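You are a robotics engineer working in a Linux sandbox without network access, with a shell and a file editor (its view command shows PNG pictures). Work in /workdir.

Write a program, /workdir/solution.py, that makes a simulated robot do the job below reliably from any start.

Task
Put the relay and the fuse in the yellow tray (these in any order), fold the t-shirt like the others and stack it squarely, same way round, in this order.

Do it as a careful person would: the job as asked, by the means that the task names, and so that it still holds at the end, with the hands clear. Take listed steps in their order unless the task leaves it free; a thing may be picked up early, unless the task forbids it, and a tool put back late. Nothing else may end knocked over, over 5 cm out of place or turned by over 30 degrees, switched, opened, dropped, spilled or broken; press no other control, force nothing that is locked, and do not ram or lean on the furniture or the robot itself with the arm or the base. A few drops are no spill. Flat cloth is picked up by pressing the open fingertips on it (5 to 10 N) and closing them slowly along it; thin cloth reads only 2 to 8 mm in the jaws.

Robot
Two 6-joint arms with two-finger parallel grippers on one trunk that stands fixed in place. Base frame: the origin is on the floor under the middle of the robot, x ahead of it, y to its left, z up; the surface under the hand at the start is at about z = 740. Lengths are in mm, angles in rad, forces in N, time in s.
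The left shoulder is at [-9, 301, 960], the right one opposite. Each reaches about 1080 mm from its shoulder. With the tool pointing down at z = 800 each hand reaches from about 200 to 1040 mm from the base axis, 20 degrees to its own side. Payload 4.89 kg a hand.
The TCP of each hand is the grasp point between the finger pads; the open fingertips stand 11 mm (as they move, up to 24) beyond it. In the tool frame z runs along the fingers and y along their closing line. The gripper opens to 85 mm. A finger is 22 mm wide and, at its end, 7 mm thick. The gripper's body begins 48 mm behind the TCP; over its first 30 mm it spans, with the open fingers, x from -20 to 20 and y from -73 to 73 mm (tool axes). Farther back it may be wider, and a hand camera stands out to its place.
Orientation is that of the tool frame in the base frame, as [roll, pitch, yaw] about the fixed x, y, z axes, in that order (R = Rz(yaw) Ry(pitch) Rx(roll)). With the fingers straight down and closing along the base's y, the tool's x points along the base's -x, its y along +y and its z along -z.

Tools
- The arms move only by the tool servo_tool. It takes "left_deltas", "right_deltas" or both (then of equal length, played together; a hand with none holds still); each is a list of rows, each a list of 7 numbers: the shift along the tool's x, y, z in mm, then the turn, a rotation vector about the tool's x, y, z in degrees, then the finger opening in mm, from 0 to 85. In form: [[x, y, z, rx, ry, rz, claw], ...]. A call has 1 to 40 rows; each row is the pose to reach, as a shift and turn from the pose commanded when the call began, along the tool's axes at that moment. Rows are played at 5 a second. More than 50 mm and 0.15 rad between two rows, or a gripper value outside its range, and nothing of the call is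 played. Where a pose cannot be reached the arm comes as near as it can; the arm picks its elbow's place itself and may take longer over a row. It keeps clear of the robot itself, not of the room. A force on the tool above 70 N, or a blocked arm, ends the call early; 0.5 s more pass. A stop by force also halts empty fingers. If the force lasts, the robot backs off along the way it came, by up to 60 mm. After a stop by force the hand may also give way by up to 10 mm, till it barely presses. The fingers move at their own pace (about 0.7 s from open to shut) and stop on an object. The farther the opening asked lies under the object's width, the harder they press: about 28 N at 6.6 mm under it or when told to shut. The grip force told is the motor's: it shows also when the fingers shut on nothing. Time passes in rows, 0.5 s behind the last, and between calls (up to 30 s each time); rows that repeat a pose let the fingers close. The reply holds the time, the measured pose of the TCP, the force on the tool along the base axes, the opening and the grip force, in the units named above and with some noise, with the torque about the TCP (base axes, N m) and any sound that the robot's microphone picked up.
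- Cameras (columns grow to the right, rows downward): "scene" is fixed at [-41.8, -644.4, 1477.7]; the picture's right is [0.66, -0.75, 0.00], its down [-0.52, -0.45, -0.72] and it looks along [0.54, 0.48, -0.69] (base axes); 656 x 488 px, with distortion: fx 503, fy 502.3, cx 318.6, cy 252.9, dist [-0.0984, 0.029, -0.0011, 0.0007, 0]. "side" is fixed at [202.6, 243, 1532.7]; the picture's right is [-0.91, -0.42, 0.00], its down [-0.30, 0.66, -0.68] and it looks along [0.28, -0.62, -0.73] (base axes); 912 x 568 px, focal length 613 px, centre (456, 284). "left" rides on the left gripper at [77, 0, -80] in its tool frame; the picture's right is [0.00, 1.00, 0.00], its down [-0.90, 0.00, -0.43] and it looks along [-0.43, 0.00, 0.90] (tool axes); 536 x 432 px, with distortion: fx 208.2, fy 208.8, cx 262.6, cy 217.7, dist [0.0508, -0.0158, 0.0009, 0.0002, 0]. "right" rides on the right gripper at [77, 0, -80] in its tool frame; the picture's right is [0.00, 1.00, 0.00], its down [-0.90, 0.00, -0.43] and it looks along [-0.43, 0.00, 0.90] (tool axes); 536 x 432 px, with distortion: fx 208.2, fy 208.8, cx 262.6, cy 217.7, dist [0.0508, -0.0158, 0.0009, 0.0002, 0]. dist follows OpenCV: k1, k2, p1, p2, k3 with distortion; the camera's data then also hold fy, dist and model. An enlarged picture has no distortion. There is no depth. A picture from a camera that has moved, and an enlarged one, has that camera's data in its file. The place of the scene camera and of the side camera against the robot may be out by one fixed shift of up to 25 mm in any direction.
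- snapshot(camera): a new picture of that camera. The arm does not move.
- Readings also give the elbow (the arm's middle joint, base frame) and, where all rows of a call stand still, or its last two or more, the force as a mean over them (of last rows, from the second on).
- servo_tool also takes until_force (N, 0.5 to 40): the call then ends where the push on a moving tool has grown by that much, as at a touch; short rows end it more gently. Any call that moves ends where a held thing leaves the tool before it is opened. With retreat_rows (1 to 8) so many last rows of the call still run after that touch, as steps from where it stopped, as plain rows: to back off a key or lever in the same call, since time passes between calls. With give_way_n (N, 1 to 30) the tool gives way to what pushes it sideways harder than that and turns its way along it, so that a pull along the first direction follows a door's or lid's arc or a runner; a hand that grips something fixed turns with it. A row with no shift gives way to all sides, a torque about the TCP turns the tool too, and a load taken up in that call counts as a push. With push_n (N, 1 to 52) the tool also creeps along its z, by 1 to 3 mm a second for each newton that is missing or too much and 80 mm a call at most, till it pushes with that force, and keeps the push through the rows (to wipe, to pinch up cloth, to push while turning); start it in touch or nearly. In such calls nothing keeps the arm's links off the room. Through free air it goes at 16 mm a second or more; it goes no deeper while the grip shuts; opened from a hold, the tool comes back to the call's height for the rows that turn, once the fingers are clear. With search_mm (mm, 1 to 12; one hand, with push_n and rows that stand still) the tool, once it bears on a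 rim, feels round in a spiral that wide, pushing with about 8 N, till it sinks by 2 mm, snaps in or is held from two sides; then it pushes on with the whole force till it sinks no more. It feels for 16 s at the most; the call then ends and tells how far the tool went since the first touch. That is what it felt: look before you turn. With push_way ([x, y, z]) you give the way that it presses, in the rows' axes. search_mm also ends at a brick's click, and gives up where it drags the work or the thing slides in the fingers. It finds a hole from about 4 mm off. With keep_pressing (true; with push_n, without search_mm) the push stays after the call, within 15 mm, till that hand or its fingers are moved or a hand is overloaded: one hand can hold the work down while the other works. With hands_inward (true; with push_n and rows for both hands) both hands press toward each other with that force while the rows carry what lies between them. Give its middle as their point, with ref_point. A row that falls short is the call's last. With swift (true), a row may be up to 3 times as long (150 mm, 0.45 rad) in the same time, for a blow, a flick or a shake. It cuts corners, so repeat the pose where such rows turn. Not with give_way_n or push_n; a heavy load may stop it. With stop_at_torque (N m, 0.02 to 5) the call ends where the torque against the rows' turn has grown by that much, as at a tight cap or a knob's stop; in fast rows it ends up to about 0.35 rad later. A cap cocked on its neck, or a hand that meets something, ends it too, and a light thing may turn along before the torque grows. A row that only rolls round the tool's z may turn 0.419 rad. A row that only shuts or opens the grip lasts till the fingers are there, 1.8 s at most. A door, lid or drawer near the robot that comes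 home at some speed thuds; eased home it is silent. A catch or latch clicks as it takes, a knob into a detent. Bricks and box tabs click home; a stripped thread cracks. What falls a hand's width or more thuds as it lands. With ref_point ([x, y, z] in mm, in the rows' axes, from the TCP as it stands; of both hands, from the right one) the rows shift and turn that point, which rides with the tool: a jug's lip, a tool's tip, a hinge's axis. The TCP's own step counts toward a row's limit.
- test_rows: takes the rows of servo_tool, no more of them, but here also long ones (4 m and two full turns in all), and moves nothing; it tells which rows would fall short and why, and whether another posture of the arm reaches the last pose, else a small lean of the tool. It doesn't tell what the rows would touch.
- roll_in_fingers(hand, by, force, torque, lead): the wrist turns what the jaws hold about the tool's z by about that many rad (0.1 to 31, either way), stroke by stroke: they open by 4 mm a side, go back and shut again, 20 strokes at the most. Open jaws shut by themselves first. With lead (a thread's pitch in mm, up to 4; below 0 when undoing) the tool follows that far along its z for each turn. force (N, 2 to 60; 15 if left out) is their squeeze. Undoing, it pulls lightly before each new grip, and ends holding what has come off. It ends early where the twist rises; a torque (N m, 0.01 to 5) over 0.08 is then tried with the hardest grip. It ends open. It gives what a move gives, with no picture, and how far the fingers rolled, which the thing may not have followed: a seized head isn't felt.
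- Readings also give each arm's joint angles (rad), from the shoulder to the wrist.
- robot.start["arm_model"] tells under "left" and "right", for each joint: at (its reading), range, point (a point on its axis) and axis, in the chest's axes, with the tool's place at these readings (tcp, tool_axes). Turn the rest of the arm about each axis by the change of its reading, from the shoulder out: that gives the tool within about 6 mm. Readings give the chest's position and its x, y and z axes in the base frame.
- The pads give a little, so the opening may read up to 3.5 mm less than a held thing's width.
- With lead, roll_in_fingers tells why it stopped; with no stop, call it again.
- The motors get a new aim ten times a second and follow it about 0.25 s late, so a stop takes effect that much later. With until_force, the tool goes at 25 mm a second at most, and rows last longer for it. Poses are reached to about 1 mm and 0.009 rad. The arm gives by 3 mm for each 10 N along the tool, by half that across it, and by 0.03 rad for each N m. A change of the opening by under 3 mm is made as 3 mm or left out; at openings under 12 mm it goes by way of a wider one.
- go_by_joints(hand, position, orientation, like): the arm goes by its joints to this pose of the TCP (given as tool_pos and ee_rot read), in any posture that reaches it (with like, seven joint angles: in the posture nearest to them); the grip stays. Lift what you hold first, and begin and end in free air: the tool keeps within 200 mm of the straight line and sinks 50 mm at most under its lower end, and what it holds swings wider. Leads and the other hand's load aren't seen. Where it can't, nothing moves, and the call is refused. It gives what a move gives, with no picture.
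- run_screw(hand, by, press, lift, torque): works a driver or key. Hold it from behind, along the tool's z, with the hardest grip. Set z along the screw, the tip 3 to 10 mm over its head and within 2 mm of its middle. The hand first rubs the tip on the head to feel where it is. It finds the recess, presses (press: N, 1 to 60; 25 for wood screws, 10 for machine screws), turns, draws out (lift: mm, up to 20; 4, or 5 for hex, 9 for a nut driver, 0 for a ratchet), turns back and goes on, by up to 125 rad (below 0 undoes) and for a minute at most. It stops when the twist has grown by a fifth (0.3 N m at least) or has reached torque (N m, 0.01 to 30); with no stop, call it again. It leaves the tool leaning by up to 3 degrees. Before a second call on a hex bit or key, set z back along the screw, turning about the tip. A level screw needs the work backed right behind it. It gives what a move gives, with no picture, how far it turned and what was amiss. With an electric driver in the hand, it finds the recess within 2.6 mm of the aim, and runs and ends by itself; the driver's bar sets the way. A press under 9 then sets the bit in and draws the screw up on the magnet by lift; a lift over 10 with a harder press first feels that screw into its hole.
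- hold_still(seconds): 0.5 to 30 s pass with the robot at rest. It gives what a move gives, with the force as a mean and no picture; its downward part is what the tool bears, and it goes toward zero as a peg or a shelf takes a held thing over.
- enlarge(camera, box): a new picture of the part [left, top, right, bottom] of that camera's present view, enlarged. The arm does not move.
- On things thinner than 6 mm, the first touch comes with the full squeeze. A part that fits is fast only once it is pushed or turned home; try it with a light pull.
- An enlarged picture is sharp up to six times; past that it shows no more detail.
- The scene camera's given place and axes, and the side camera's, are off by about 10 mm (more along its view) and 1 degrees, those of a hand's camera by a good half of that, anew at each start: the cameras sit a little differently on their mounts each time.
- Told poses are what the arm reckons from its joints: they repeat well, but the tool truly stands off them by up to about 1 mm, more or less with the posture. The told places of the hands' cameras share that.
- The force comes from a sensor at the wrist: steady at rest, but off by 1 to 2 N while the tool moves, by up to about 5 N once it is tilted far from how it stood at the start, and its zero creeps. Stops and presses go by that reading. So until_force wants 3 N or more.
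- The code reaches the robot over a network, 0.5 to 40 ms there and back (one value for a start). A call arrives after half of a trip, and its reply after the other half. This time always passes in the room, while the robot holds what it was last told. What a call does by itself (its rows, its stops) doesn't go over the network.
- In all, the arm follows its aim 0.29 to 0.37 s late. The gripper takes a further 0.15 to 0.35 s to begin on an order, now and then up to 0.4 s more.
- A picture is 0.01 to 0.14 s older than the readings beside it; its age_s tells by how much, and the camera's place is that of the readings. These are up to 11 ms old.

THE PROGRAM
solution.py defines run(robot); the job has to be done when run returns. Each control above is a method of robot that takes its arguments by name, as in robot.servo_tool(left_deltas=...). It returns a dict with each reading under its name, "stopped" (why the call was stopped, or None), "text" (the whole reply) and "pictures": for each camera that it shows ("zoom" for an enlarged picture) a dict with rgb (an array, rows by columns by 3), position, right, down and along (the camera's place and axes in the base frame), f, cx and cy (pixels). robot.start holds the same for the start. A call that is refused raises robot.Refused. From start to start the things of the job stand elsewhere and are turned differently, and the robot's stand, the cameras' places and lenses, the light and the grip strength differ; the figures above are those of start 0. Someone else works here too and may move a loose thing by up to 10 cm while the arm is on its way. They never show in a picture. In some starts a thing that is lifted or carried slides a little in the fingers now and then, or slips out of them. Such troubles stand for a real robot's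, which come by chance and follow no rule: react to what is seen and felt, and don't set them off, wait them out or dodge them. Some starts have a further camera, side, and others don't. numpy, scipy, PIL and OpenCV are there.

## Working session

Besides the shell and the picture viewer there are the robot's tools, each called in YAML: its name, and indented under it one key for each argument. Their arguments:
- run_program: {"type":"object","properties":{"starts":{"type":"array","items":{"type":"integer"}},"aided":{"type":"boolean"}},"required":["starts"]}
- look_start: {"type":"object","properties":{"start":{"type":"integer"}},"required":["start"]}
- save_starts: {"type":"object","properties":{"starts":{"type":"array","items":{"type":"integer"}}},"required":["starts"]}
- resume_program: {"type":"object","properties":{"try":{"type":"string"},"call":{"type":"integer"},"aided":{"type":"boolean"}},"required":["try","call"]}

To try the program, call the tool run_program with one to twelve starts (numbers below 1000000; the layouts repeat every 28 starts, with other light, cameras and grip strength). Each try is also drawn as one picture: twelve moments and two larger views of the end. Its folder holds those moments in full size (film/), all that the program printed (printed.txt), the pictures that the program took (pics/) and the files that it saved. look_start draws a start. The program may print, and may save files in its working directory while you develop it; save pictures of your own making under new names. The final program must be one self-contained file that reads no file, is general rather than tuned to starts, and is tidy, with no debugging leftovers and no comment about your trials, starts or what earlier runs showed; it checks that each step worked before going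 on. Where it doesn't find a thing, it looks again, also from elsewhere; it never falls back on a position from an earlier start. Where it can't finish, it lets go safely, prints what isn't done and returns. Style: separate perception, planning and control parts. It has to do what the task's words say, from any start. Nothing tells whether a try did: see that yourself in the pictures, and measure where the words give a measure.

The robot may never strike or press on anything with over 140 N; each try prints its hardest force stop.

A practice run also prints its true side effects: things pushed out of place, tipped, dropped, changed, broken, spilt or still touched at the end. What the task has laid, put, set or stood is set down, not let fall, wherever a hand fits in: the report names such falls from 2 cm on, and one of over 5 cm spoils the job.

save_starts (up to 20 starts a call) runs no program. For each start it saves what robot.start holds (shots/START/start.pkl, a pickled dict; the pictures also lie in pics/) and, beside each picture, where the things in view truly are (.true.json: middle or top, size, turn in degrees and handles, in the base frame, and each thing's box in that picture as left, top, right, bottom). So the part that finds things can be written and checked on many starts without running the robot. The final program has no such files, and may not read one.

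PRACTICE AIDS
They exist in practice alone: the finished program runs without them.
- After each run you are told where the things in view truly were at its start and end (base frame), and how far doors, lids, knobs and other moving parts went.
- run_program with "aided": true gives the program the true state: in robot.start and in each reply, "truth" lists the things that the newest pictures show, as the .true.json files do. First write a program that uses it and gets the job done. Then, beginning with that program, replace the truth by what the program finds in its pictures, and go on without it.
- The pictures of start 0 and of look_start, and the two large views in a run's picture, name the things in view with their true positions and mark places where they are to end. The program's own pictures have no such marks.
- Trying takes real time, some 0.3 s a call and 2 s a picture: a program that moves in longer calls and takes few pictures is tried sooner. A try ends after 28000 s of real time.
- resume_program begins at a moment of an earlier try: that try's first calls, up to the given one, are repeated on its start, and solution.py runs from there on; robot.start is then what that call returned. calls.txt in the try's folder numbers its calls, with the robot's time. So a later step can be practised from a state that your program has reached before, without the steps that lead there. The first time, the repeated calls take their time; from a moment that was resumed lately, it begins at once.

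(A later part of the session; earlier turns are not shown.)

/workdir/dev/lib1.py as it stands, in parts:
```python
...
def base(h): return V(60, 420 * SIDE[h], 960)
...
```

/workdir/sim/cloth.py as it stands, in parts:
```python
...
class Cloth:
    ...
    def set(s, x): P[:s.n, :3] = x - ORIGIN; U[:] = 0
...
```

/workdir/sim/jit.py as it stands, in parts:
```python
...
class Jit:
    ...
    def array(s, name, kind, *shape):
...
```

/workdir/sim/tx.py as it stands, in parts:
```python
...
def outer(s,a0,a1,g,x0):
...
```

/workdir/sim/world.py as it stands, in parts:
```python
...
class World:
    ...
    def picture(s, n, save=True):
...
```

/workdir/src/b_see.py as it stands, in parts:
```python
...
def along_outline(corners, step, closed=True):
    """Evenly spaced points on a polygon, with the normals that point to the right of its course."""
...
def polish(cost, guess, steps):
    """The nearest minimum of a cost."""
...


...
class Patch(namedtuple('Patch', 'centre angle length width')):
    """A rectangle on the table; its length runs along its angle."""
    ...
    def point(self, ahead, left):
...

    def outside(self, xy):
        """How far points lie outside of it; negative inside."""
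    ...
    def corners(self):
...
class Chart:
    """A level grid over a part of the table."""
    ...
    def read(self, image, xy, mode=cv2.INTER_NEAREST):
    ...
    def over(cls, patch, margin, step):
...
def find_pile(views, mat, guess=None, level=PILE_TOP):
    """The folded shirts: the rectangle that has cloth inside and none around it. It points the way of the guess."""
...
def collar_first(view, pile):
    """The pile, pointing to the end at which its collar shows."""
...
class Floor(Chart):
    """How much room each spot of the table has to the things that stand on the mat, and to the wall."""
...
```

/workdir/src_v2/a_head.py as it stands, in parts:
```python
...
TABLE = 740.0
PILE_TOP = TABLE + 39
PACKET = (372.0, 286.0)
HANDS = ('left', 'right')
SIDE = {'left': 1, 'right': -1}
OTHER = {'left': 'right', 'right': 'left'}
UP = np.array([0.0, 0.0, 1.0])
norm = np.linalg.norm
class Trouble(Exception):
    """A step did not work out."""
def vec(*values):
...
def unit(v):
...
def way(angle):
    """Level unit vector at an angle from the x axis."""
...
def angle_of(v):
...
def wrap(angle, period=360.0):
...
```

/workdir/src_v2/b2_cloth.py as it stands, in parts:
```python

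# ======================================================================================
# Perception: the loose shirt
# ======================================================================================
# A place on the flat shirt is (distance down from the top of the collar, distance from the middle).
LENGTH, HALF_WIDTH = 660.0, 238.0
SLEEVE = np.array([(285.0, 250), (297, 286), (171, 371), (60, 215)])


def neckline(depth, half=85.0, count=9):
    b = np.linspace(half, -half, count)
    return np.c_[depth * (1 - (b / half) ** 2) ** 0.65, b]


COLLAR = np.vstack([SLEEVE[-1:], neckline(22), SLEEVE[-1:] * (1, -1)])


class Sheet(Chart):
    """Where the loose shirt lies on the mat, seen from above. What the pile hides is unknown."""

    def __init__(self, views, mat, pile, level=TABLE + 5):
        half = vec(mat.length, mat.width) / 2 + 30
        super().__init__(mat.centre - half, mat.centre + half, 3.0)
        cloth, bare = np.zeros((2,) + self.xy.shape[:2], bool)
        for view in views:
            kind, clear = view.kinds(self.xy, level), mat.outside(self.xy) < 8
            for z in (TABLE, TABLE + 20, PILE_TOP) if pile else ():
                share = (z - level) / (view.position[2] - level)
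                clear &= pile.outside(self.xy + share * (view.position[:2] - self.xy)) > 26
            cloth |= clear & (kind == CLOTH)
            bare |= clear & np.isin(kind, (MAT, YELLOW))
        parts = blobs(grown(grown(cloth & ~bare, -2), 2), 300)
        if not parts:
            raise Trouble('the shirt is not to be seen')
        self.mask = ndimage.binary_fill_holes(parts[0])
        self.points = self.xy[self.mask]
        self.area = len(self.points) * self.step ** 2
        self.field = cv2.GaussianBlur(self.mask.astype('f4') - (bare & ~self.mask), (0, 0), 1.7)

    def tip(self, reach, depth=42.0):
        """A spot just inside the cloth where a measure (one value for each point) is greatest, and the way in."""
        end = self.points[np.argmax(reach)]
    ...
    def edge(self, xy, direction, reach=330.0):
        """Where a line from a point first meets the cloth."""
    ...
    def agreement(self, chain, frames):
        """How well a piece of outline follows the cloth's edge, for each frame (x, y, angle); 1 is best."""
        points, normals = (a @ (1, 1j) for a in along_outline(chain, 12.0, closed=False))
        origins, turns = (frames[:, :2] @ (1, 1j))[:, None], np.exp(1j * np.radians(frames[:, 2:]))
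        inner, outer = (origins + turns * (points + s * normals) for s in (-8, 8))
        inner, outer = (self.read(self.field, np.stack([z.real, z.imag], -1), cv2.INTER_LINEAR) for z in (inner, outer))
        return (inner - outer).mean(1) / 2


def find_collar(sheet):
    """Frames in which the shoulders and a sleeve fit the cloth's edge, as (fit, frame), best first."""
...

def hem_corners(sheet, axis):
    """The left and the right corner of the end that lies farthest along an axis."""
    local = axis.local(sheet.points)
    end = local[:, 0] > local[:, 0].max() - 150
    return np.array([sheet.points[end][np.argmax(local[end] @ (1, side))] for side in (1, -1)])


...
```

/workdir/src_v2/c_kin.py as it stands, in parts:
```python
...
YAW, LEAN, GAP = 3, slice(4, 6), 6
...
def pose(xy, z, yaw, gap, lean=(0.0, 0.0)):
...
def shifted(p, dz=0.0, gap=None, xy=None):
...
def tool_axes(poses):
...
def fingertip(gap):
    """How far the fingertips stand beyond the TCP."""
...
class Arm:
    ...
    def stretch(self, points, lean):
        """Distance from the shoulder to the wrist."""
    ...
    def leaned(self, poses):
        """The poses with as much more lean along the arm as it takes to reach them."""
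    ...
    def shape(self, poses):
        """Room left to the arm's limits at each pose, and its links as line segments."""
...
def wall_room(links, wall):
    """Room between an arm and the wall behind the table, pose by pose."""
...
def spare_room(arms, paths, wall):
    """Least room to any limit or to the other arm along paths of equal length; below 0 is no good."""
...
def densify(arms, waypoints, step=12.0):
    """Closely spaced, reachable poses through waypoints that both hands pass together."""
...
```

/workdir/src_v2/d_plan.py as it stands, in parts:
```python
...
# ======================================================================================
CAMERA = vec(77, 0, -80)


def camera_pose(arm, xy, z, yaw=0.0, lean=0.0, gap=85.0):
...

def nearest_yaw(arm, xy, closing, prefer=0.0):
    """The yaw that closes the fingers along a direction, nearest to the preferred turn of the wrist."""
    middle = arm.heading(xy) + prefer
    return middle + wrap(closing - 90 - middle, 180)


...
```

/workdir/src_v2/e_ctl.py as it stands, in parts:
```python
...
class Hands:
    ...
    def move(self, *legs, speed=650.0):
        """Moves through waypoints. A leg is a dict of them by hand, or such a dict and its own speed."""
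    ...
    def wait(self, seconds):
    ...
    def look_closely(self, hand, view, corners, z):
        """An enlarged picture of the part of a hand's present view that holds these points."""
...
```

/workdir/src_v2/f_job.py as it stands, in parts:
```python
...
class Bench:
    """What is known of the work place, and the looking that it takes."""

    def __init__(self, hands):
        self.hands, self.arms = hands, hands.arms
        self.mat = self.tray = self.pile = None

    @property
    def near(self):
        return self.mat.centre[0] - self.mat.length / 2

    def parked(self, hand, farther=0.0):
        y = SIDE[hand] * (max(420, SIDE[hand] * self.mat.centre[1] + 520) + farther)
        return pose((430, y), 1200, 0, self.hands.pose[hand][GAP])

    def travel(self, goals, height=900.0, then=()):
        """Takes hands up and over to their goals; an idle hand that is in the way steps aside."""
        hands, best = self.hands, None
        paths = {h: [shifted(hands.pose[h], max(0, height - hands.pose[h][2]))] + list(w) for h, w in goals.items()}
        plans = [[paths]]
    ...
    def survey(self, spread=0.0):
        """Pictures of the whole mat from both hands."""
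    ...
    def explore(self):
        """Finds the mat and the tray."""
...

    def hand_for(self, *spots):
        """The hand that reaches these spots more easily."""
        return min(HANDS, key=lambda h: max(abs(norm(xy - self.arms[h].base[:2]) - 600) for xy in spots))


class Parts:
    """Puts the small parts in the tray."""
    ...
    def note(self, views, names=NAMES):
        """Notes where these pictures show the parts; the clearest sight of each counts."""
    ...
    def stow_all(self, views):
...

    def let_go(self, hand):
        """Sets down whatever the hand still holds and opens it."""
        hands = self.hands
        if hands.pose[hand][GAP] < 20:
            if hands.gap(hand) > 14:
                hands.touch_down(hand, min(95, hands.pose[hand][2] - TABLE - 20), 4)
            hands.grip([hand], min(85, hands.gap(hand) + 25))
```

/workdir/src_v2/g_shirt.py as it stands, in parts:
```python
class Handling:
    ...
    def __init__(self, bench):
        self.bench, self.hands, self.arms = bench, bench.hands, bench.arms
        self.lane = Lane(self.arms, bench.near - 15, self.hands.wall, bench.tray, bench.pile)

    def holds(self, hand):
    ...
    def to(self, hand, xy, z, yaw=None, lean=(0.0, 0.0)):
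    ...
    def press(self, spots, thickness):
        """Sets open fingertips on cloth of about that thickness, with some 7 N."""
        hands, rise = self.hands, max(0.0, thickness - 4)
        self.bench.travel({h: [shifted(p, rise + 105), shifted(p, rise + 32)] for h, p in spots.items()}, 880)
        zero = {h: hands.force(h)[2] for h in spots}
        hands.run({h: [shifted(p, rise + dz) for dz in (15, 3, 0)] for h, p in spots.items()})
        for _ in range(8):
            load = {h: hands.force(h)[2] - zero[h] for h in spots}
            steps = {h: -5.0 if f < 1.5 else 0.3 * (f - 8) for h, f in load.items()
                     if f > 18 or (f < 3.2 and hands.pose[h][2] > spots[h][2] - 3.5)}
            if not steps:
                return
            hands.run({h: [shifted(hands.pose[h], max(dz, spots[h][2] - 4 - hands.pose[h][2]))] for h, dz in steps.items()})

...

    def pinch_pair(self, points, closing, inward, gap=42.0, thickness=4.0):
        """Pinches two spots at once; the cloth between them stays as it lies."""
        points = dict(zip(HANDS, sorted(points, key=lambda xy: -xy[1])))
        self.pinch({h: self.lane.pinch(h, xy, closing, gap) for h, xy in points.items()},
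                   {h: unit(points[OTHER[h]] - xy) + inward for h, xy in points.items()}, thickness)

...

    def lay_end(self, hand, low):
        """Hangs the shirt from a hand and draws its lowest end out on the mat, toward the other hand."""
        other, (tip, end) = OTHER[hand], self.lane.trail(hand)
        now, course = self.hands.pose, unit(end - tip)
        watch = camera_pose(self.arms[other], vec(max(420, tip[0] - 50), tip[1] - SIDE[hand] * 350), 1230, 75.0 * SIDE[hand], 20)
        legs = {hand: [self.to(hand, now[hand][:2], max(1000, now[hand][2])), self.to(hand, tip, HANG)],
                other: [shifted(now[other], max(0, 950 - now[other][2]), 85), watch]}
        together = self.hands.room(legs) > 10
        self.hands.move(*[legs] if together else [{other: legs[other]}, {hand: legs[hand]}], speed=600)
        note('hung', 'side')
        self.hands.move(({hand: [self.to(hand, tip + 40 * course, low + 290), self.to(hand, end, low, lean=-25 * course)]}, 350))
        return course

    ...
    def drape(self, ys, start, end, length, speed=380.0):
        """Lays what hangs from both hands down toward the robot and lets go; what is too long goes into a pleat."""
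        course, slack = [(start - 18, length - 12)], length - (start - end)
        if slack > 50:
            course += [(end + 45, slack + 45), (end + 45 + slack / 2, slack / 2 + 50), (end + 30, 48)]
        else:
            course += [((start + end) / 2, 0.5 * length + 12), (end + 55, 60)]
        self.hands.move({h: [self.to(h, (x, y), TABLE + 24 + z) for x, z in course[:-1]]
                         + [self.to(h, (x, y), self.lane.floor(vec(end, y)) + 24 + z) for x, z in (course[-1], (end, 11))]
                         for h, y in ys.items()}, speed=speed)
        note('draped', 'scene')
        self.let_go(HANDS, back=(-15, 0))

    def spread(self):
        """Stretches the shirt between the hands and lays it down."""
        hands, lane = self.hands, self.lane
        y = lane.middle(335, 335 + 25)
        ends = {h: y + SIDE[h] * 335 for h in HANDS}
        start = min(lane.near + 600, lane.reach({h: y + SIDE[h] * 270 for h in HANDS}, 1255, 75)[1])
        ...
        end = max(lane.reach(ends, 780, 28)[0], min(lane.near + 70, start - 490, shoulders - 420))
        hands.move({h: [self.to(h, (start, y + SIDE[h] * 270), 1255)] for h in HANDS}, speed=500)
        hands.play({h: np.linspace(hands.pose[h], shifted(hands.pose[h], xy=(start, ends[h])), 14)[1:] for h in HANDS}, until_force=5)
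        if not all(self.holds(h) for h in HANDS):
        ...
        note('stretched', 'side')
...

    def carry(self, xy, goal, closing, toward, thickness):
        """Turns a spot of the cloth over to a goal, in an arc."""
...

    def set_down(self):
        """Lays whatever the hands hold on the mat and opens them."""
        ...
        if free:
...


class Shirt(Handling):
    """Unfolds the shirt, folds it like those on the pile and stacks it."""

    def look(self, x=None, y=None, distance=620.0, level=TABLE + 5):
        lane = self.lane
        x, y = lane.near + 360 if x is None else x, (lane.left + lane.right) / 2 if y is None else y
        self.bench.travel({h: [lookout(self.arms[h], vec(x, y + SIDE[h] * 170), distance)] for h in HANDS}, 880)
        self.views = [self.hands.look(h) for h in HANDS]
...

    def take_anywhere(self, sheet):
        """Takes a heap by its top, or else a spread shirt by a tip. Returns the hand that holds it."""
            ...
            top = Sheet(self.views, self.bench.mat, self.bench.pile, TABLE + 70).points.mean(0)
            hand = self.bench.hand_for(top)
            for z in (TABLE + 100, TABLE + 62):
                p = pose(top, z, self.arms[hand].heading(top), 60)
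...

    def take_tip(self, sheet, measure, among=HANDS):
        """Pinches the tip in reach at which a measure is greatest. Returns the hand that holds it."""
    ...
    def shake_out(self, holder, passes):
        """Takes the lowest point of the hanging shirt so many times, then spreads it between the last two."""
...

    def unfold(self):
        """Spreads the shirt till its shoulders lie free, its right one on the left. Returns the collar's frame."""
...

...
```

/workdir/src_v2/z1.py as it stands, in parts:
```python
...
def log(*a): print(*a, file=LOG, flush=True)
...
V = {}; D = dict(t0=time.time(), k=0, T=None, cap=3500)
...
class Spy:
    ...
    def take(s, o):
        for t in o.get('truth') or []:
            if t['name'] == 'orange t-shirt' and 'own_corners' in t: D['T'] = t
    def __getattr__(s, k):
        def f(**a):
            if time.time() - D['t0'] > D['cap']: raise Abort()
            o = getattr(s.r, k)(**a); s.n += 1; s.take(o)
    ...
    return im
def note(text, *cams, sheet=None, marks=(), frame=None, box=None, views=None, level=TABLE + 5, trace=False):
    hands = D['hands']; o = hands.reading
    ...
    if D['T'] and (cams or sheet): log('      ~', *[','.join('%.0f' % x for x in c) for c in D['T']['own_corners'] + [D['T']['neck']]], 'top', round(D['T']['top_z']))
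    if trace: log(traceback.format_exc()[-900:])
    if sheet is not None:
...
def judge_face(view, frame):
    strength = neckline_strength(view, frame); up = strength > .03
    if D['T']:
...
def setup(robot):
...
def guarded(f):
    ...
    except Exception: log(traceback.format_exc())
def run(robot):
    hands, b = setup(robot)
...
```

View /workdir/view/a.jpg

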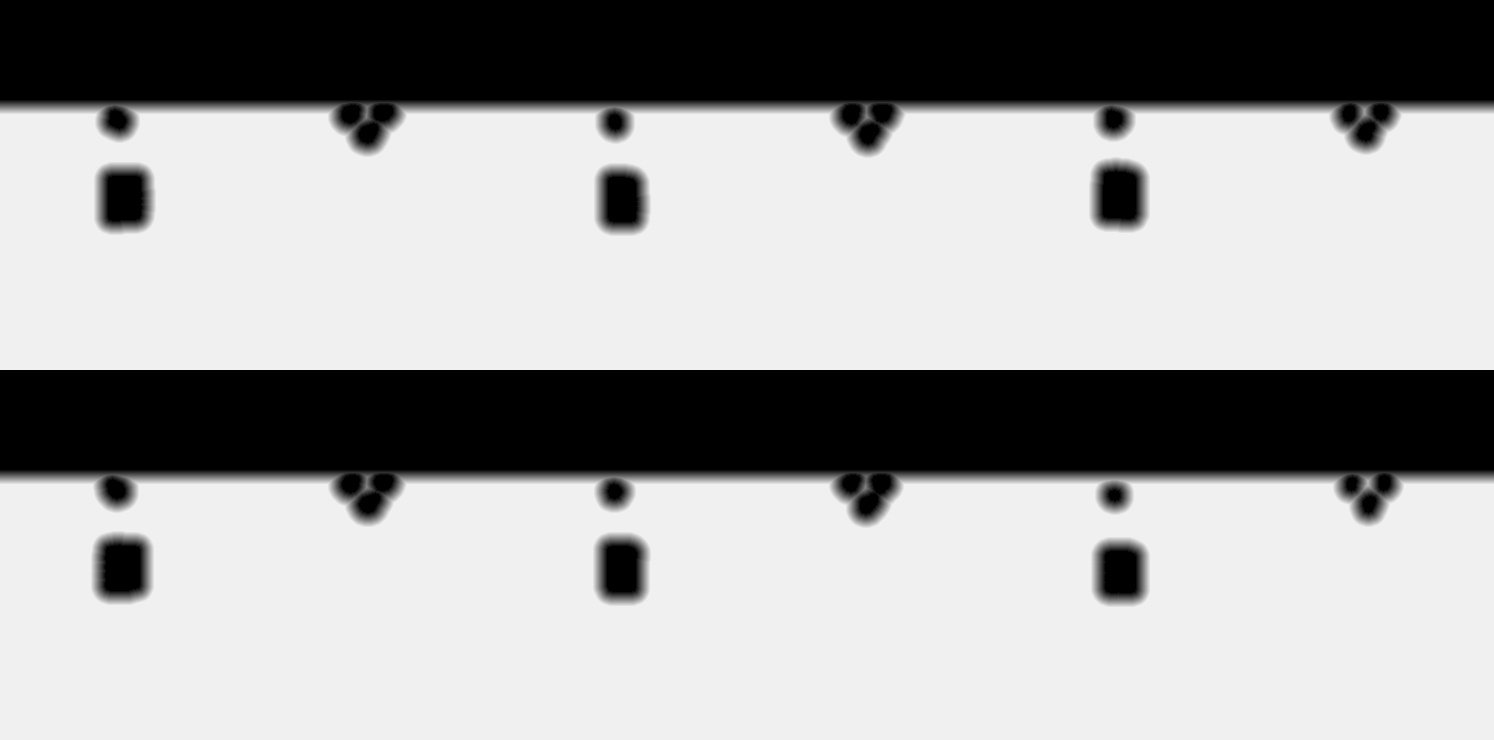

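```bash
cd /workdir; python3 - <<'EOF'
p='src/d_plan.py'; s=open(p).read()
s=s.replace("CAMERA = vec(77, 0, -80)\n","CAMERA = vec(77, 0, -80)\nCAMERA_AXES = np.array([[0, 1, 0], [-0.903, 0, -0.43], [-0.43, 0, 0.903]])\n")
s=s.replace('''def nearest_yaw(''','''def overlook(arm, points, z, wall):
    """The pose from which a hand's camera sees these points best, past its fingers; and how good that is."""
    centre = points.mean(0)
    heading = arm.heading(centre)
    turn, lean, back, height = (a.ravel() for a in np.meshgrid(
        (-90, -45, 0, 45, 90), np.arange(-30, 31, 10), np.arange(-60, 301, 60), (380, 450, 520, 600)))
    eyes = np.c_[centre - np.outer(back, way(heading)), z + height]
    poses = np.c_[eyes, heading + turn, np.outer(lean, way(heading)), np.full(len(turn), 85.0)]
    axes = tool_axes(poses)
    poses[:, :3] -= axes @ CAMERA
    seen = (np.c_[points, np.full(len(points), z)] - eyes[:, None]) @ axes @ CAMERA_AXES.T
    x, y = np.moveaxis(seen[..., :2] / np.maximum(seen[..., 2:], 1), -1, 0)
    hidden = np.maximum(np.max([abs(x) - 1.15, y - 0.19, -0.97 - y], 0).max(1), 0)
    room, links = arm.shape(poses)
    score = -900 * hidden - abs(back) / 4 - height / 10 - abs(turn) / 5 - abs(lean) / 4
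    score -= 1000 * ((room < 12) | (wall_room(links, wall) < 10) | (arm.stretch(poses[:, :3], poses[:, LEAN]) < arm.NEAREST))
    return score.max(), poses[np.argmax(score)]


def nearest_yaw(''')
s+='''

def plane(z):
    """Level points from complex numbers."""
    return np.stack([z.real, z.imag], -1)


class Pushes:
    """The pushes that slide the pile: open fingers bear on an edge; off its middle they turn the pile too."""
    GYRATION = 140.0

    def __init__(self, arm, mat, room):
        self.arm, self.mat, self.room = arm, mat, room
        side, share = (a.ravel() for a in np.meshgrid(np.arange(4), np.linspace(-1, 1, 7)))
        depth, half = vec(*PACKET)[side % 2] / 2, vec(*PACKET)[1 - side % 2] / 2 - 60
        travel = np.arange(0.0, 346, 15)
        self.normal = 1j ** side
        self.contact = self.normal * (depth + 11 + 1j * share * half)
        self.turn = np.outer(share * half / self.GYRATION ** 2, travel)
        self.shift = -self.normal[:, None] * travel * np.exp(0.5j * self.turn) * np.sinc(self.turn / 2 / np.pi)
        box = Patch(vec(0, 0), 0.0, *PACKET).corners()
        self.border = np.vstack([box, along_outline(box, 62.0)[0]]) @ (1, 1j)

    def leeway(self, centres, angles):
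        """How far the pile is from what it must not touch, and from tipping off the table."""
        room = self.room(plane(centres[..., None] + np.exp(1j * angles)[..., None] * self.border)).min(-1)
        near, right = self.mat.corners().min(0)
        return np.min([room - 18, centres.real - near - 65, centres.imag - right - 30], 0)

    def expand(self, centres, angles, least):
        """The pile's poses along every push from these, and which of them can be had."""
        frames = np.exp(1j * angles)[:, None, None]
        centres, angles = centres[:, None, None] + frames * self.shift, angles[:, None, None] + self.turn
        hands = centres + np.exp(1j * angles) * self.contact[:, None]
        hands[..., :1] += 30 * frames * self.normal[:, None]
        fingers = hands[..., None] + (1j * np.exp(1j * angles) * self.normal[:, None])[..., None] * vec(-50, 0, 50)
        out = abs(hands - complex(*self.arm.base[:2]))
        good = (self.leeway(centres, angles) > least) & (self.room(plane(fingers)).min(-1) > 22) & (out > 362) & (out < 915)
        return centres, angles, np.logical_and.accumulate(good, -1) & (np.arange(good.shape[-1]) > 0)

    def best(self, pile, strain):
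        """The first of the pushes that lower a strain most, as (push, steps); None if none pays."""
        centres, angles = np.array([complex(*pile.centre)]), np.radians([pile.angle])
        least = min(0.0, self.leeway(centres, angles)[0] - 5)
        spent, firsts, best = np.zeros(1), None, (strain(centres, angles)[0], None)
        for _ in range(4):
            centres, angles, good = self.expand(centres, angles, least)
            if not good.any():
                break
            origin, push, steps = np.nonzero(good)
            centres, angles, spent = centres[good], angles[good], spent[origin] + 7 + steps / 4
            firsts = np.c_[push, steps] if firsts is None else firsts[origin]
            cost = spent + strain(centres, angles)
            order = np.argsort(cost)[:30000]
            if cost[order[0]] < best[0]:
                best = cost[order[0]], firsts[order[0]]
            cells = np.round(np.c_[plane(centres[order]) / 45, angles[order] / 0.25])
            keep = order[np.sort(np.unique(cells, axis=0, return_index=True)[1])[:260]]
            centres, angles, spent, firsts = centres[keep], angles[keep], spent[keep], firsts[keep]
        return best[1]

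    def course(self, pile, push, steps):
        """The hand's poses before, along and after a push, and where the pile should then be."""
        frame, turns = np.exp(1j * np.radians(pile.angle)), self.turn[push, :steps + 1]
        centres = complex(*pile.centre) + frame * self.shift[push, :steps + 1]
        spots = plane(centres + frame * np.exp(1j * turns) * self.contact[push])
        normals = plane(frame * np.exp(1j * turns) * self.normal[push])
        spots = np.vstack([spots[0] + 30 * normals[0], spots, spots[-1] + 20 * normals[-1]])
        yaws = angle_of(-normals[0]) + np.degrees(np.r_[0, turns, turns[-1]])
        spin = (yaws - self.arm.heading(spots))[len(yaws) // 2]
        yaws += wrap(spin, 360 if abs(wrap(spin)) < 112 else 180) - spin
        return [pose(xy, TABLE + 17, yaw, 85) for xy, yaw in zip(spots, yaws)], \\
            pile._replace(centre=plane(centres[-1]), angle=pile.angle + np.degrees(turns[-1]))
'''
open(p,'w').write(s)

open('src/d2_plan.py','w').write('''

# ======================================================================================
# Planning: handling the shirt
# ======================================================================================
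HANG = TABLE + 810
TIP = 24.0
# A line of cloth that two hands hold: its middle, its direction, the fingertips' height and their lean.
Bar = namedtuple('Bar', 'middle angle z lean', defaults=[(0.0, 0.0)])


def pinch_pose(arm, xy, closing, gap, floor, wall, prefer=None):
    """The most upright pose with both open fingertips on a spot, closing along an angle if the arm can."""
    wanted = nearest_yaw(arm, xy, closing, -35.0 * arm.side if prefer is None else prefer)
    options = [(yaw, lean) for yaw in np.linspace(wanted, arm.heading(xy), 7) for lean in range(-38, 39, 2)]
    poses = np.array([pose(xy - fingertip(gap) * way(lean)[1] * way(yaw),
                           floor + 2 + vec(fingertip(gap), 11) @ abs(way(lean)), yaw, gap, lean * way(yaw))
                      for yaw, lean in options])
    length, (room, links) = arm.stretch(poses[:, :3], poses[:, LEAN]), arm.shape(poses)
    good = (length < arm.FARTHEST - 3) & (length > arm.NEAREST + 3) & (room > 0) & (wall_room(links, wall) > 0)
    cost = np.where(good, [abs(lean) + 0.35 * abs(yaw - wanted) for yaw, lean in options], np.inf)
    return poses[np.argmin(cost)] if good.any() else None


def tip_offset(lean):
    """From the TCP to the tips of the shut fingers."""
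    tilt = np.radians(norm(lean, axis=-1, keepdims=True))
    return TIP * np.concatenate([unit(lean) * np.sin(tilt), -np.cos(tilt)], -1)


def bar_of(held):
    """The line from the first hand's fingertips to the second's, and its length."""
    a, b = (p[:3] + tip_offset(p[LEAN]) for p in held.values())
    return Bar((a + b)[:2] / 2, angle_of(b - a), (a + b)[2] / 2), norm((b - a)[:2])


def carried(arms, held, course):
    """Waypoints by which two hands take the line between them along a course."""
    start, length = bar_of(held)
    legs = {}
    for (hand, p), end in zip(held.items(), (-0.5, 0.5)):
        poses = np.array([pose(bar.middle + end * length * way(bar.angle), bar.z + TIP,
                               p[YAW] + wrap(bar.angle - start.angle), 0, bar.lean) for bar in course])
        poses[:, :3] -= tip_offset(arms[hand].leaned(poses)[:, LEAN]) + TIP * UP
        legs[hand] = list(poses)
    return legs


def lifted(start, top):
    """The course from a line on the table up to one in the air: straight up at first, then over."""
    turn, rise = wrap(top.angle - start.angle), top.z - start.z
    return [Bar(start.middle + k * (top.middle - start.middle), start.angle + k * turn, start.z + rise * h)
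            for k, h in ((0, 0.1), (0.05, 0.4), (0.3, 0.75), (0.65, 0.97), (1, 1))]


def draped(end, ahead, profile, tilt):
    """The course that lays down what hangs from a line; the profile is (distance before the end, height above it)."""
    last = len(profile) - 1
    return [Bar(end.middle - before * ahead, end.angle, end.z + height, -tilt * ahead * max(0, 1 - (last - i) / 2))
            for i, (before, height) in enumerate(profile)]


class Lane:
    """The free part of the mat between the tray and the pile, and how the arms reach it."""

    def __init__(self, arms, near, wall, tray, pile):
        self.arms, self.near, self.wall, self.tray, self.pile = arms, near, wall, tray, pile
        self.left, self.right = tray.corners()[:, 1].min(), pile.corners()[:, 1].max() + 10

    def middle(self, right_room, left_room):
        """The y nearest to the robot's middle that leaves so much room to the pile and to the tray."""
        return min(max(-70.0, self.right + right_room), self.left - left_room)

    def floor(self, xy):
        return PILE_TOP if self.pile.outside(xy) < 70 else TABLE

    def pinch(self, hand, xy, closing, gap, floor=TABLE, prefer=None):
        return pinch_pose(self.arms[hand], xy, closing, gap, floor, self.wall, prefer)

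    def reach(self, ys, z, lean):
        """The least and the greatest x at which the hands reach their y's at a height, leaning so far at most."""
        xs = np.arange(150.0, self.wall - 55, 10)
        good = np.ones(len(xs), bool)
        for hand, y in ys.items():
            arm = self.arms[hand]
            poses = np.array([pose((x, y), z, 0, 0) for x in xs])
            poses[:, YAW] = arm.heading(poses)
            poses = arm.leaned(poses)
            good &= (arm.shape(poses)[0] > 5) & (norm(poses[:, LEAN], axis=1) <= lean)
        if not good.any():
            raise Trouble('the hands do not both reach the free part of the mat')
        return xs[good].min(), xs[good].max()

    def within_reach(self, bar, length):
        """A line along y, moved along x as far as the hands need it."""
        ys = {h: bar.middle[1] + SIDE[h] * length / 2 for h in HANDS}
        return bar._replace(middle=vec(np.clip(bar.middle[0], *self.reach(ys, bar.z + TIP, 60)), bar.middle[1]))

    def hold(self, points, closing, gap, floor, plan):
        """How two hands best pinch two spots and take them along the course that a plan makes of their line."""
        options = []
        for order in (HANDS, HANDS[::-1]):
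            choices = [[self.pinch(h, xy, closing, gap, floor, prefer) for prefer in (-88, 88)] for h, xy in zip(order, points)]
            for pair in itertools.product(*([p for p in c if p is not None] for c in choices)):
                held = dict(zip(order, pair))
                legs = carried(self.arms, held, plan(*bar_of(held)))
                paths = densify(self.arms, {h: [shifted(p, 100), p] + legs[h] for h, p in held.items()}, 45.0)
                room = spare_room(self.arms, paths, self.wall)
                effort = sum(norm(p[-1, LEAN]) + norm(held[h][LEAN]) + abs(p[:, YAW] - self.arms[h].heading(p)).max() / 12
                             for h, p in paths.items())
                options.append((3 * min(room, 30) - effort, room, held))
        return max(options, key=lambda o: o[0], default=(-np.inf, -np.inf, None))

    def trail(self, hand):
        """Where the low end of the shirt comes down from a hand, and where that hand goes to draw it out."""
        arm, other = self.arms[hand], self.arms[OTHER[hand]]
        spots = Chart((self.near + 95, self.right + 50), (self.near + 480, self.left - 50), 25.0).xy.reshape(-1, 2)
        aloft = arm.shape(arm.leaned(np.array([pose(xy, HANG, arm.heading(xy), 0) for xy in spots])))[0]
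        taken = norm(spots - other.base[:2], axis=1)
        options = []
        for turn in range(-40, 81, 20):
            ends = spots + 330 * way(arm.side * (90 + turn))
            line = np.linspace(spots, ends, 5)
            free = np.min([self.tray.outside(line).min(0) - 110, self.pile.outside(line).min(0) - 60,
                           line[3, :, 0] - self.near - 80, self.wall - 170 - ends[:, 0], 4 * (aloft - 2),
                           taken - 400, 900 - taken, norm(ends - arm.base[:2], axis=1) - 330], 0)
            score = np.minimum(free, 30) - abs(turn) / 4 - norm((spots + ends) / 2 - (560, -60), axis=1) / 25
            options.append((score.max(), spots[np.argmax(score)], ends[np.argmax(score)]))
        return max(options, key=lambda o: o[0])[1:]

    def side_course(self, start, length, sense, room):
        """Hangs the shirt from one side and lays it flat, away from the robot (sense 1) or toward it (-1)."""
        y = self.middle(355, 352) + 315 - length / 2
        ys = {h: y + SIDE[h] * length / 2 for h in HANDS}
        low, high = self.reach(ys, TABLE + 35, 30)
        if sense > 0:
            ends = np.arange(self.near + 455, max(self.near + 456, min(self.wall - 90, 850)), 10)
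            free = room(np.stack(np.meshgrid(ends, y + np.linspace(-400, 300, 15)), -1)).min(0) > 45
            x = min(high, ends[max(0, np.logical_and.accumulate(free).sum() - 1)])
        else:
            x = max(low, self.near + 25)
        profile = [(575, 565), (430, 400), (300, 265), (160, 125), (62, 42), (0, 0)]
        course = [self.within_reach(bar, length) for bar in draped(Bar(vec(x, y), 90.0, TABLE + 12), vec(sense, 0), profile, 0)]
        return lifted(start, course[0]) + course[1:]

    def tuck_course(self, start, short):
        """Lifts the flat shirt by a line across it and lays it down over its hem, which points toward the tray."""
        y = min(self.left - 25, start.middle[1] + 330) - short
        profile = V.get('tuck', [(345, 315), (270, 235), (170, 135), (70, 45), (0, 0)])
        course = draped(Bar(vec(start.middle[0], y), 0.0, TABLE + 16), vec(0, 1), profile, 20)
        return lifted(start, course[0]) + course[1:]

    def stack_course(self, start, offset):
        """Hangs the shirt from a side fold and lays it on the pile there and back, so that both sides go under."""
        pile = self.pile
        end = Bar(pile.point(offset, V.get('edge', -128)), pile.angle + 180, PILE_TOP + 26)
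        profile = V.get('stack', [(40, 520), (55, 470), (270, 262), (165, 150), (100, 75), (45, 28), (0, 0)])
        course = draped(end, -way(pile.angle + 90), profile, V.get('tilt', 30))
        return lifted(start, course[0]) + course[1:]

    def stack_strain(self, centres, angles):
        """How hard it is for the hands to lay the shirt on a pile at these poses."""
        frames = np.exp(1j * angles)
        left, right = (complex(*self.arms[h].base[:2]) for h in HANDS)
        far = np.maximum(abs(centres + frames * (-160 + 142j) - left), abs(centres + frames * (-160 - 128j) - left) + 15)
        near = abs(centres + frames * (95 - 128j) - right)
        overhang = self.near - centres.real + abs(frames.real) * PACKET[0] / 2 + abs(frames.imag) * PACKET[1] / 2
        askew = abs(wrap(np.degrees(angles) + 85))
        return sum(weight * np.maximum(0, excess) for weight, excess in (
            (0.4, far - 930), (2, far - 1015), (1, 390 - near), (0.35, overhang), (2.5, askew - 20)))
''')

p='src/b2_cloth.py'; s=open(p).read()
s=s.replace("""clear &= pile.outside(self.xy + share * (view.position[:2] - self.xy)) > 26""","""clear &= pile.outside(self.xy + share * (view.position[:2] - self.xy)) > 17""")
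s=s.replace("""        return (inner - outer).mean(1) / 2
""","""        return (inner - outer).sum(1) / (0.6 + 0.7 * (abs(inner) + abs(outer) > 0.3) * 2).sum(1)
""")
s=s[:s.index('def hem_corners')]+'''def refit_collar(sheet, frame):
    """The frame near a given one that fits the shoulders, the near sleeve and the near side best, and that fit."""
    flank = np.array([(340.0, HALF_WIDTH), (295, HALF_WIDTH)])

    def fit(p):
        return sum(w * sheet.agreement(chain, p[None])[0] for w, chain in (
            (0.5, COLLAR), (0.25, COLLAR[1:-1]), (0.1, SLEEVE), (0.15, flank)))

    tries = [np.r_[frame.point(a, b), frame.angle + turn] for a in (-24, -12, 0, 12, 24) for b in (-24, -12, 0, 12, 24) for turn in (-5, 0, 5)]
    best = polish(lambda p: -fit(p), max(tries, key=fit), vec(6, 6, 2))
    return fit(best), Patch(best[:2], best[2], 0, 0)


def lengths(sheet, frame, sides):
    """How far the cloth reaches from the collar, along lines at these distances from the middle."""
    return vec(*(frame.local(sheet.edge(frame.point(LENGTH + 90, b), -way(frame.angle), 650))[0] for b in sides))


def widths(sheet, frame, a):
    """Where the cloth's near and far edges lie, so far down from the collar."""
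    return vec(*(frame.local(sheet.edge(frame.point(a, 380 * s), -s * way(frame.angle + 90), 380))[1] for s in (1, -1)))


def overhangs(sheet, pile):
    """How far cloth stands out over each of the pile's edges: collar end, left, other end, right."""
    local = pile.local(sheet.points)
    local = local[pile.outside(sheet.points) < 200]
    return np.r_[local.max(0), -local.min(0)] - np.tile(PACKET, 2) / 2
'''
open(p,'w').write(s)

p='src/f_job.py'; s=open(p).read()
s=s.replace("self.mat = self.tray = self.pile = None","self.mat = self.tray = self.pile = self.floor = None")
s=s.replace('''    def hand_for(self''','''    def overlook(self, points, z, among=HANDS):
        """A picture of these points from above, and the hand that took it."""
        _, goal, hand = max((overlook(self.arms[h], points, z, self.hands.wall) + (h,) for h in among), key=lambda o: o[0])
        goals, other = {hand: [goal]}, self.hands.pose[OTHER[hand]]
        if norm(other[:2] - points.mean(0)) < 480:
            goals[OTHER[hand]] = [shifted(self.parked(OTHER[hand]), gap=85)]
        self.travel(goals, 880)
        return self.hands.look(hand), hand

    def hand_for(self''')
s+='''

class Pile:
    """Slides the pile of folded shirts to where the work needs it, and back."""

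    def __init__(self, bench):
        self.bench, self.hands, self.level = bench, bench.hands, PILE_TOP
        views = bench.survey()
        bench.floor = Floor(views, bench.mat)
        bench.pile = find_pile(views, bench.mat, bench.pile) or bench.pile
        view = self.sight()
        self.home = bench.pile = collar_first(view, bench.pile)

    def sight(self):
        """Finds the pile anew. Returns the picture."""
        bench = self.bench
        for margin in (60, 200, 330):
            box = bench.pile._replace(length=PACKET[0] + margin, width=PACKET[1] + margin)
            view, _ = bench.overlook(box.corners(), self.level, ['right'])
            pile = find_pile([view], bench.mat, bench.pile, self.level)
            if pile:
                moved, bench.pile = norm(pile.centre - box.centre), pile
                if moved < margin / 2 + 15:
                    return view
        raise Trouble('the pile is not to be seen')

    def slide(self, strain, room=None):
        """Pushes the pile as long as that lowers a strain. Returns the strain that is left."""
        bench, hands = self.bench, self.hands
        pushes = Pushes(hands.arms['right'], bench.mat, room or bench.floor)
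        self.sight()
        for _ in range(9):
            push = pushes.best(bench.pile, strain)
            if push is None:
                break
            course, expected = pushes.course(bench.pile, *push)
            note('push %s -> %s' % (push, expected))
            try:
                bench.travel({'right': [shifted(course[0], 125)]}, 890, [({'right': course[:1]}, 220)])
                bench.pile = expected
                hands.move(({'right': course[1:-1]}, 120), ({'right': [course[-1], shifted(course[-1], 110)]}, 260))
            except Trouble as trouble:
                print('Looking at the pile again: %s.' % trouble)
            self.sight()
            note('pile %s' % (bench.pile,), pile=True)
        return strain(np.array([complex(*bench.pile.centre)]), np.radians([bench.pile.angle]))[0]

    def off_home(self, centres, angles):
        return abs(centres - complex(*self.home.centre)) + 3 * abs(wrap(np.degrees(angles) - self.home.angle))

    def clear_lane(self, y):
        """Slides the pile aside till all of it lies to the right of a line."""
        def strain(centres, angles):
            reach = abs(np.sin(angles)) * PACKET[0] / 2 + abs(np.cos(angles)) * PACKET[1] / 2
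            return np.maximum(0, centres.imag + reach - y) + 0.1 * self.off_home(centres, angles)

        self.slide(strain)

    def put_back(self):
        self.slide(self.off_home)
        pile = self.bench.pile
        if norm(pile.centre - self.home.centre) > 40 or abs(wrap(pile.angle - self.home.angle)) > 20:
            raise Trouble('the pile is not back in its place')
'''
open(p,'w').write(s)

p='src/g_shirt.py'; s=open(p).read()
s=s.replace('''        self.lane = Lane(self.arms, bench.near - 15, self.hands.wall, bench.tray, bench.pile)
''','''
    @property
    def lane(self):
        return Lane(self.arms, self.bench.near - 15, self.hands.wall, self.bench.tray, self.bench.pile)
''')
s=s.replace("(f < 3.2 and","(f < 4.2 and")
a=s.index('    def pinch_pair'); b=s.index('    def let_go')
s=s[:a]+'''    def pinch_pair(self, held, inward, thickness=4.0):
        """Pinches two spots at once; the cloth between them and inward of them stays as it lies. Returns the hands' poses."""
        if held is None:
            raise Trouble('the cloth is out of reach')
        self.pinch(held, {h: 0.6 * unit(held[OTHER[h]][:2] - p[:2]) + inward for h, p in held.items()}, thickness)
        return {h: self.hands.pose[h].copy() for h in held}

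    def lay(self, held, course, speed, name):
        """Takes the line between the hands up a course, lets the cloth come to rest, lays it down and lets go."""
        hands, legs = self.hands, carried(self.arms, held, course)
        if hands.room(legs) < -12:
            raise Trouble('the arms have no room to lay the shirt down')
        hands.move({h: w[:5] for h, w in legs.items()}, speed=420)
        hands.wait(0.5)
        note(name + ' hung', 'scene', 'side')
        if not all(self.holds(h) for h in HANDS):
            raise Trouble('the shirt slipped from the fingers')
        hands.move({h: w[5:] for h, w in legs.items()}, speed=speed)
        note(name + ' laid', 'scene')
        self.let_go(HANDS, 28)

'''+s[b:]
a=s.index('    def let_go'); b=s.index('    def lay_end')
s=s[:a]+'''    def let_go(self, which, gap=40.0):
        """Opens the fingers and draws them back."""
        rows = {}
        for hand in which:
            p = self.hands.pose[hand]
            back = -tip_offset(p[LEAN])[:2] / TIP
            away = [shifted(p, dz, gap, p[:2] + back * min(dz, 45)) for dz in (15, 45, 85)]
            rows[hand] = [shifted(p, 0.2 * k, gap) for k in (1, 2, 3)] + list(self.arms[hand].leaned(np.array(away)))
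        self.hands.run(rows)

'''+s[b:]
s=s.replace("self.let_go(HANDS, back=(-15, 0))","self.let_go(HANDS)")
s=s.replace('''        y = lane.middle(335, 335 + 25)
        ends = {h: y + SIDE[h] * 335 for h in HANDS}''','''        y = lane.middle(385, 360)
        ends = {h: y + SIDE[h] * 325 for h in HANDS}''')
s=s.replace('''        hands.move({h: [self.to(h, (start, y + SIDE[h] * 270), 1255)] for h in HANDS}, speed=500)''','''        yaws = {h: np.clip(hands.pose[h][YAW], *sorted((-95 * SIDE[h], 10 * SIDE[h]))) for h in HANDS}
        hands.move({h: [self.to(h, (start, y + SIDE[h] * 270), 1255, yaws[h])] for h in HANDS}, speed=500)''')
s=s.replace("until_force=5)","until_force=4)")
a=s.index('    def carry'); b=s.index('    def set_down'); s=s[:a]+s[b:]
s=s.replace('''            hand = self.bench.hand_for(top)
''','''            hand = 'left' if norm(top - self.arms['left'].base[:2]) < 1035 else 'right'
''')
s=s.replace('''    """Unfolds the shirt, folds it like those on the pile and stacks it."""
''','''    """Unfolds the shirt, folds it like those on the pile and stacks it."""

    def __init__(self, bench, pile):
        super().__init__(bench)
        self.pile, self.views = pile, []
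''')
s=s[:s.index('    def unfold')]+'''    def lay_flat(self, sheet, frame, face_up):
        """Hangs the shirt by its far side and lays it down on its back."""
        lane, local = self.lane, frame.local(sheet.points)
        corner, _ = sheet.tip(np.where(local[:, 0] > 440, local @ (1, -0.7), -np.inf), 50)
        points = [frame.point(80, -190), corner]
        note('side %.0f' % norm(points[1] - points[0]), sheet=sheet, marks=points, frame=frame)
        if not 470 < norm(points[1] - points[0]) < 640:
            return False

        def plan(start, length):
            return lane.side_course(start, length, 1 if face_up else -1, self.bench.floor)

        _, room, held = lane.hold(points, frame.angle + 90, 44, TABLE, plan)
        if room < -12:
            return False
        held = self.pinch_pair(held, way(frame.angle + 90))
        self.lay(held, plan(*bar_of(held)), 360, 'side')
        return True

    def lies_flat(self, sheet, frame):
        """Whether the shirt lies along the lane with its body at full length and width."""
        try:
            long, wide = lengths(sheet, frame, (150, 0, -130)), np.array([widths(sheet, frame, a) for a in (370, 560)])
        except Trouble:
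            return False
        note('flat? %s %s' % (long, wide.ravel()))
        shown = np.minimum(HALF_WIDTH, frame.centre[0] - self.bench.near)
        return abs(frame.angle - 90) < 20 and abs(long - LENGTH).max() < 45 \\
            and abs(wide[:, 0] - shown).max() < 40 and abs(wide[:, 1] + 220).max() < 55

    def unfold(self):
        """Spreads the shirt on its back, its collar to the right. Returns its picture and its collar's frame."""
        sheet, laid, misses = self.look(), 0, 0
        if sheet.area < 95000:
            self.shake_out(self.take_anywhere(sheet), 2)
            sheet = self.look()
        for _ in range(9):
            fit, frame = find_collar(sheet)[0]
            frame = frame._replace(angle=wrap(frame.angle))
            note('collar %.2f %s' % (fit, frame), sheet=sheet, frame=frame)
            right, face_up = way(frame.angle)[1] > 0.25, fit > 0.5 and self.face_up(frame)
            if fit > 0.5 and right and face_up and self.lies_flat(sheet, frame):
                return sheet, refit_collar(sheet, frame)[1]
            if fit > 0.5 and right and laid < 3 and self.lay_flat(sheet, frame, face_up):
                laid += 1
            elif fit > 0.5 and not right:
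                laid = 0
                self.shake_out(self.take_tip(sheet, sheet.points[:, 1], ['right']), 1)
            else:
                laid, misses = 0, misses + 1
                self.shake_out(self.take_tip(sheet, norm(sheet.points - sheet.points.mean(0), axis=1)), 2)
            sheet = self.look()
        raise Trouble('the shirt does not come open')

    def sight_tucked(self, guess):
        """The tucked shirt from above, and its collar's frame."""
        box = Patch(guess.point(180, 20), guess.angle, 460, 600)
        view, _ = self.bench.overlook(box.corners(), TABLE + 8)
        sheet = Sheet([view], self.bench.mat, self.bench.pile, TABLE + 8)
        fit, frame = max((refit_collar(sheet, f) for f in (guess, find_collar(sheet)[0][1])
                          if abs(wrap(f.angle - guess.angle)) < 25), key=lambda f: f[0])
        frame = frame._replace(length=0)
        long = lengths(sheet, frame, (138, 0, -138))
        note('tucked %.2f %s %s' % (fit, frame, long), sheet=sheet, frame=frame)
        return sheet, frame, long

    def tuck_hem(self, sheet, frame):
        """Folds the lower part of the flat shirt under the upper one. Returns where the collar should then be."""
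        lane, fold = self.lane, V.get('fold', 364)
        near, far = widths(sheet, frame, fold) + (-22, 20)
        options = []
        for inset, short in ((0, 0), (0, 45), (35, 0), (35, 45), (70, 45)):
            points = [frame.point(fold, near), frame.point(fold, far + inset)]
            score, room, held = lane.hold(points, frame.angle, 44, TABLE, lambda start, _: lane.tuck_course(start, short))
            options.append((score - inset / 2 - short / 3, room, held, short))
            if score > 35:
                break
        _, room, held, short = max(options, key=lambda o: o[0])
        note('tuck %.0f %s %s' % (room, short, held), sheet=sheet, frame=frame, marks=[p[:2] for p in (held or {}).values()])
        if room < -12:
            raise Trouble('the arms have no room to tuck the hem under')
        held = self.pinch_pair(held, -way(frame.angle))
        start, _ = bar_of(held)
        course = lane.tuck_course(start, short)
        self.lay(held, course, 260, 'tuck')
        a, b = frame.local(start.middle)
        return Patch(course[-1].middle + (b, -a), 90.0, 0, 0)

    def stack(self, frame, long, floor=TABLE):
        """Hangs the tucked shirt from its near side fold and lays it on the pile."""
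        lane, side = self.lane, V.get('line', 140)
        points = [frame.point(V.get('shoulder', 92), side), frame.point(long[0] - 24, side)]

        def plan(start, _):
            return lane.stack_course(start, np.mean(long) / 2 - frame.local(start.middle)[0])

        _, room, held = lane.hold(points, frame.angle + 90, V.get('gap', 44), floor, plan)
        note('stack %.0f %s' % (room, held))
        if room < -12:
            raise Trouble('the arms have no room to lay the shirt on the pile')
        held = self.pinch_pair(held, -way(frame.angle + 90), 8 if floor == TABLE else 16)
        self.lay(held, plan(*bar_of(held)), V.get('speed', 240), 'stack')

    def inspect(self):
        pile = self.bench.pile
        view, hand = self.bench.overlook(pile._replace(length=450, width=370).corners(), PILE_TOP + 14, ['right'])
        close = self.hands.look_closely(hand, view, pile._replace(length=470, width=390).corners(), PILE_TOP + 14)
        sheet = Sheet([view], self.bench.mat._replace(length=1100, width=1500), None, PILE_TOP + 10)
        note('stacked %s' % overhangs(sheet, pile), 'scene', 'side', sheet=sheet, box=pile, level=PILE_TOP + 10, pile=True)

    def attempt(self):
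        bench = self.bench
        self.pile.clear_lane(self.lane.left - 770)
        sheet, frame, long = self.sight_tucked(self.tuck_hem(*self.unfold()))
        if abs(long - PACKET[0]).max() > 45:
            raise Trouble('the hem is not tucked under squarely')
        cloth = ndimage.distance_transform_edt(~sheet.mask).astype('f4') * sheet.step
        strain = self.pile.slide(self.lane.stack_strain, lambda xy: np.minimum(
            bench.floor(xy), np.where(bench.mat.outside(xy) < 20, sheet.read(cloth, xy), 99)))
        note('strain %.0f' % strain)
        _, frame, long = self.sight_tucked(frame)
        self.stack(frame, long)
        self.inspect()
        for again in V.get('again', ()):
            V.update(again)
            self.stack(Patch(bench.pile.point(np.mean(long) / 2, 0), bench.pile.angle + 180, 0, 0), long, PILE_TOP)
            self.inspect()
        self.pile.level = PILE_TOP + 10

    def fold_and_stack(self):
        for _ in range(V.get('attempts', 3)):
            try:
                return self.attempt()
            except Trouble as trouble:
                print('Starting the shirt over: %s.' % trouble)
                note('TROUBLE %s' % trouble, 'scene', trace=True)
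                self.set_down()
        raise Trouble('the shirt is not folded and stacked')
'''
open(p,'w').write(s)

p='src/z1.py'; s=open(p).read()
s=s.replace("""D['T'] = t
""","""D['T'] = t
        P = sorted([t for t in o.get('truth') or [] if t['name'].startswith('folded')], key=lambda t: -t['centre'][2])
        if P: D['P'] = [(t['centre'][:2], wrap(t['yaw'] + 90)) for t in P]
""")
s=s.replace("trace=False):","trace=False, pile=False):")
s=s.replace("    if trace:","    if pile and 'P' in D: log('      pile truth', D['P'])\n    if trace:")
s=s.replace("strength > .03","strength > .028")
s=s[:s.index('def run(robot)')]+'''def shirt_job(b):
    pile = Pile(b); log('home', pile.home)
    try: Shirt(b, pile).fold_and_stack()
    except Trouble as t: log('SHIRT', t)
    pile.put_back(); note('done', pile=True)
def run(robot):
    hands, b = setup(robot)
    def job():
        views = b.explore(); log('mat', b.mat, '\\ntray', b.tray, '\\npile', b.pile)
        try: V.get('skip') or Parts(b).stow_all(views)
        except Trouble as t: log('PARTS', t)
        note('parts done'); shirt_job(b)
    guarded(job)
def flat(robot):
    hands, b = setup(robot); V['attempts'] = 1; V['again'] = ()
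    def job():
        b.explore(); [t['p'].__setitem__(slice(0, 2), WORLD.tray[:2]) for t in WORLD.things.values()]; clear = Pile.clear_lane
        def clear2(s, y):
            clear(s, y); lane = Shirt(b, s).lane; WORLD.c.flat((lane.near + 235, lane.middle(355, 352) + 325), -90, bool(WORLD.calls % 2 or 1)); WORLD.c.set(WORLD.c.x + [0, 0, 12]); WORLD.quiet = 0; hands.wait(1)
        Pile.clear_lane = clear2; flat0 = Shirt.lies_flat; n = [0]
        def flat2(*a): n[0] += 1; return n[0] > 1 and flat0(*a)
        Shirt.lies_flat = flat2; shirt_job(b)
    guarded(job)
'''
open(p,'w').write(s)
open('src/z_lanes.py','w').write("LANES = {}\n")
EOF
grep -n "def flat" -A6 sim/cloth.py; grep -n "def box" -A6 sim/cloth.py; sed -n 157,162p sim/world.py
```

```text
178:    def flat(s, hem, yaw, up=True):
179-        a = np.radians(yaw); v = np.array([np.cos(a), np.sin(a), 0]); sg = 1 if up else -1; u = sg * np.array([v[1], -v[0], 0])
180-        s.set(np.array([*hem, 743.5]) + s.uv[:, :1] * u + s.uv[:, 1:] * v + np.outer(s.lay * sg * 1.4, [0, 0, 1]))
181-def box(k, cen, size, yaw, rad, mu):
182-    a = np.radians(yaw); BX[k] = 0; BX[k, 0, :3] = np.array(cen) - ORIGIN; BX[k, 1, :2] = np.cos(a), np.sin(a); BX[k, 2, :2] = -np.sin(a), np.cos(a)
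183-    BX[k, 3, :3] = np.array(size) / 2 - rad; BX[k, 4, :2] = rad + 1.3, mu; N[NBX] = max(N[NBX], k + 1)
184-RV = J.array('RV', 'v', 12000); RA = J.array('RA', 'v', 12000); RB = J.array('RB', 'v', 12000); RT = J.array('RT', 'i', 20000, 3); RN = J.array('RN', 'i', 4)
181:def box(k, cen, size, yaw, rad, mu):
182-    a = np.radians(yaw); BX[k] = 0; BX[k, 0, :3] = np.array(cen) - ORIGIN; BX[k, 1, :2] = np.cos(a), np.sin(a); BX[k, 2, :2] = -np.sin(a), np.cos(a)
183-    BX[k, 3, :3] = np.array(size) / 2 - rad; BX[k, 4, :2] = rad + 1.3, mu; N[NBX] = max(N[NBX], k + 1)
184-RV = J.array('RV', 'v', 12000); RA = J.array('RA', 'v', 12000); RB = J.array('RB', 'v', 12000); RT = J.array('RT', 'i', 20000, 3); RN = J.array('RN', 'i', 4)
185-ZB = J.array('ZB', 'f', 600000); IA = J.array('IA', 'v', 600000); IB = J.array('IB', 'v', 600000)
186-@J.kernel
187-def raster():
    def enter(s): s.calls += 1; s.idle(min(time.process_time() - s.cpu, 30) + .02)
    def leave(s, o): s.cpu = time.process_time(); return o
    def hold_still(s, seconds): s.enter(); s.idle(seconds + .5); return s.leave(s.reply())
    def test_rows(s, **k): return dict(text='every row is in reach')
    def servo_tool(s, left_deltas=None, right_deltas=None, swift=False, until_force=None, push_n=None, retreat_rows=0):
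        s.enter(); a0 = s.aim(); rows = {n: np.array(d, float) for n, d in (('left', left_deltas), ('right', right_deltas)) if d is not None}; m = {len(d) for d in rows.values()}
```

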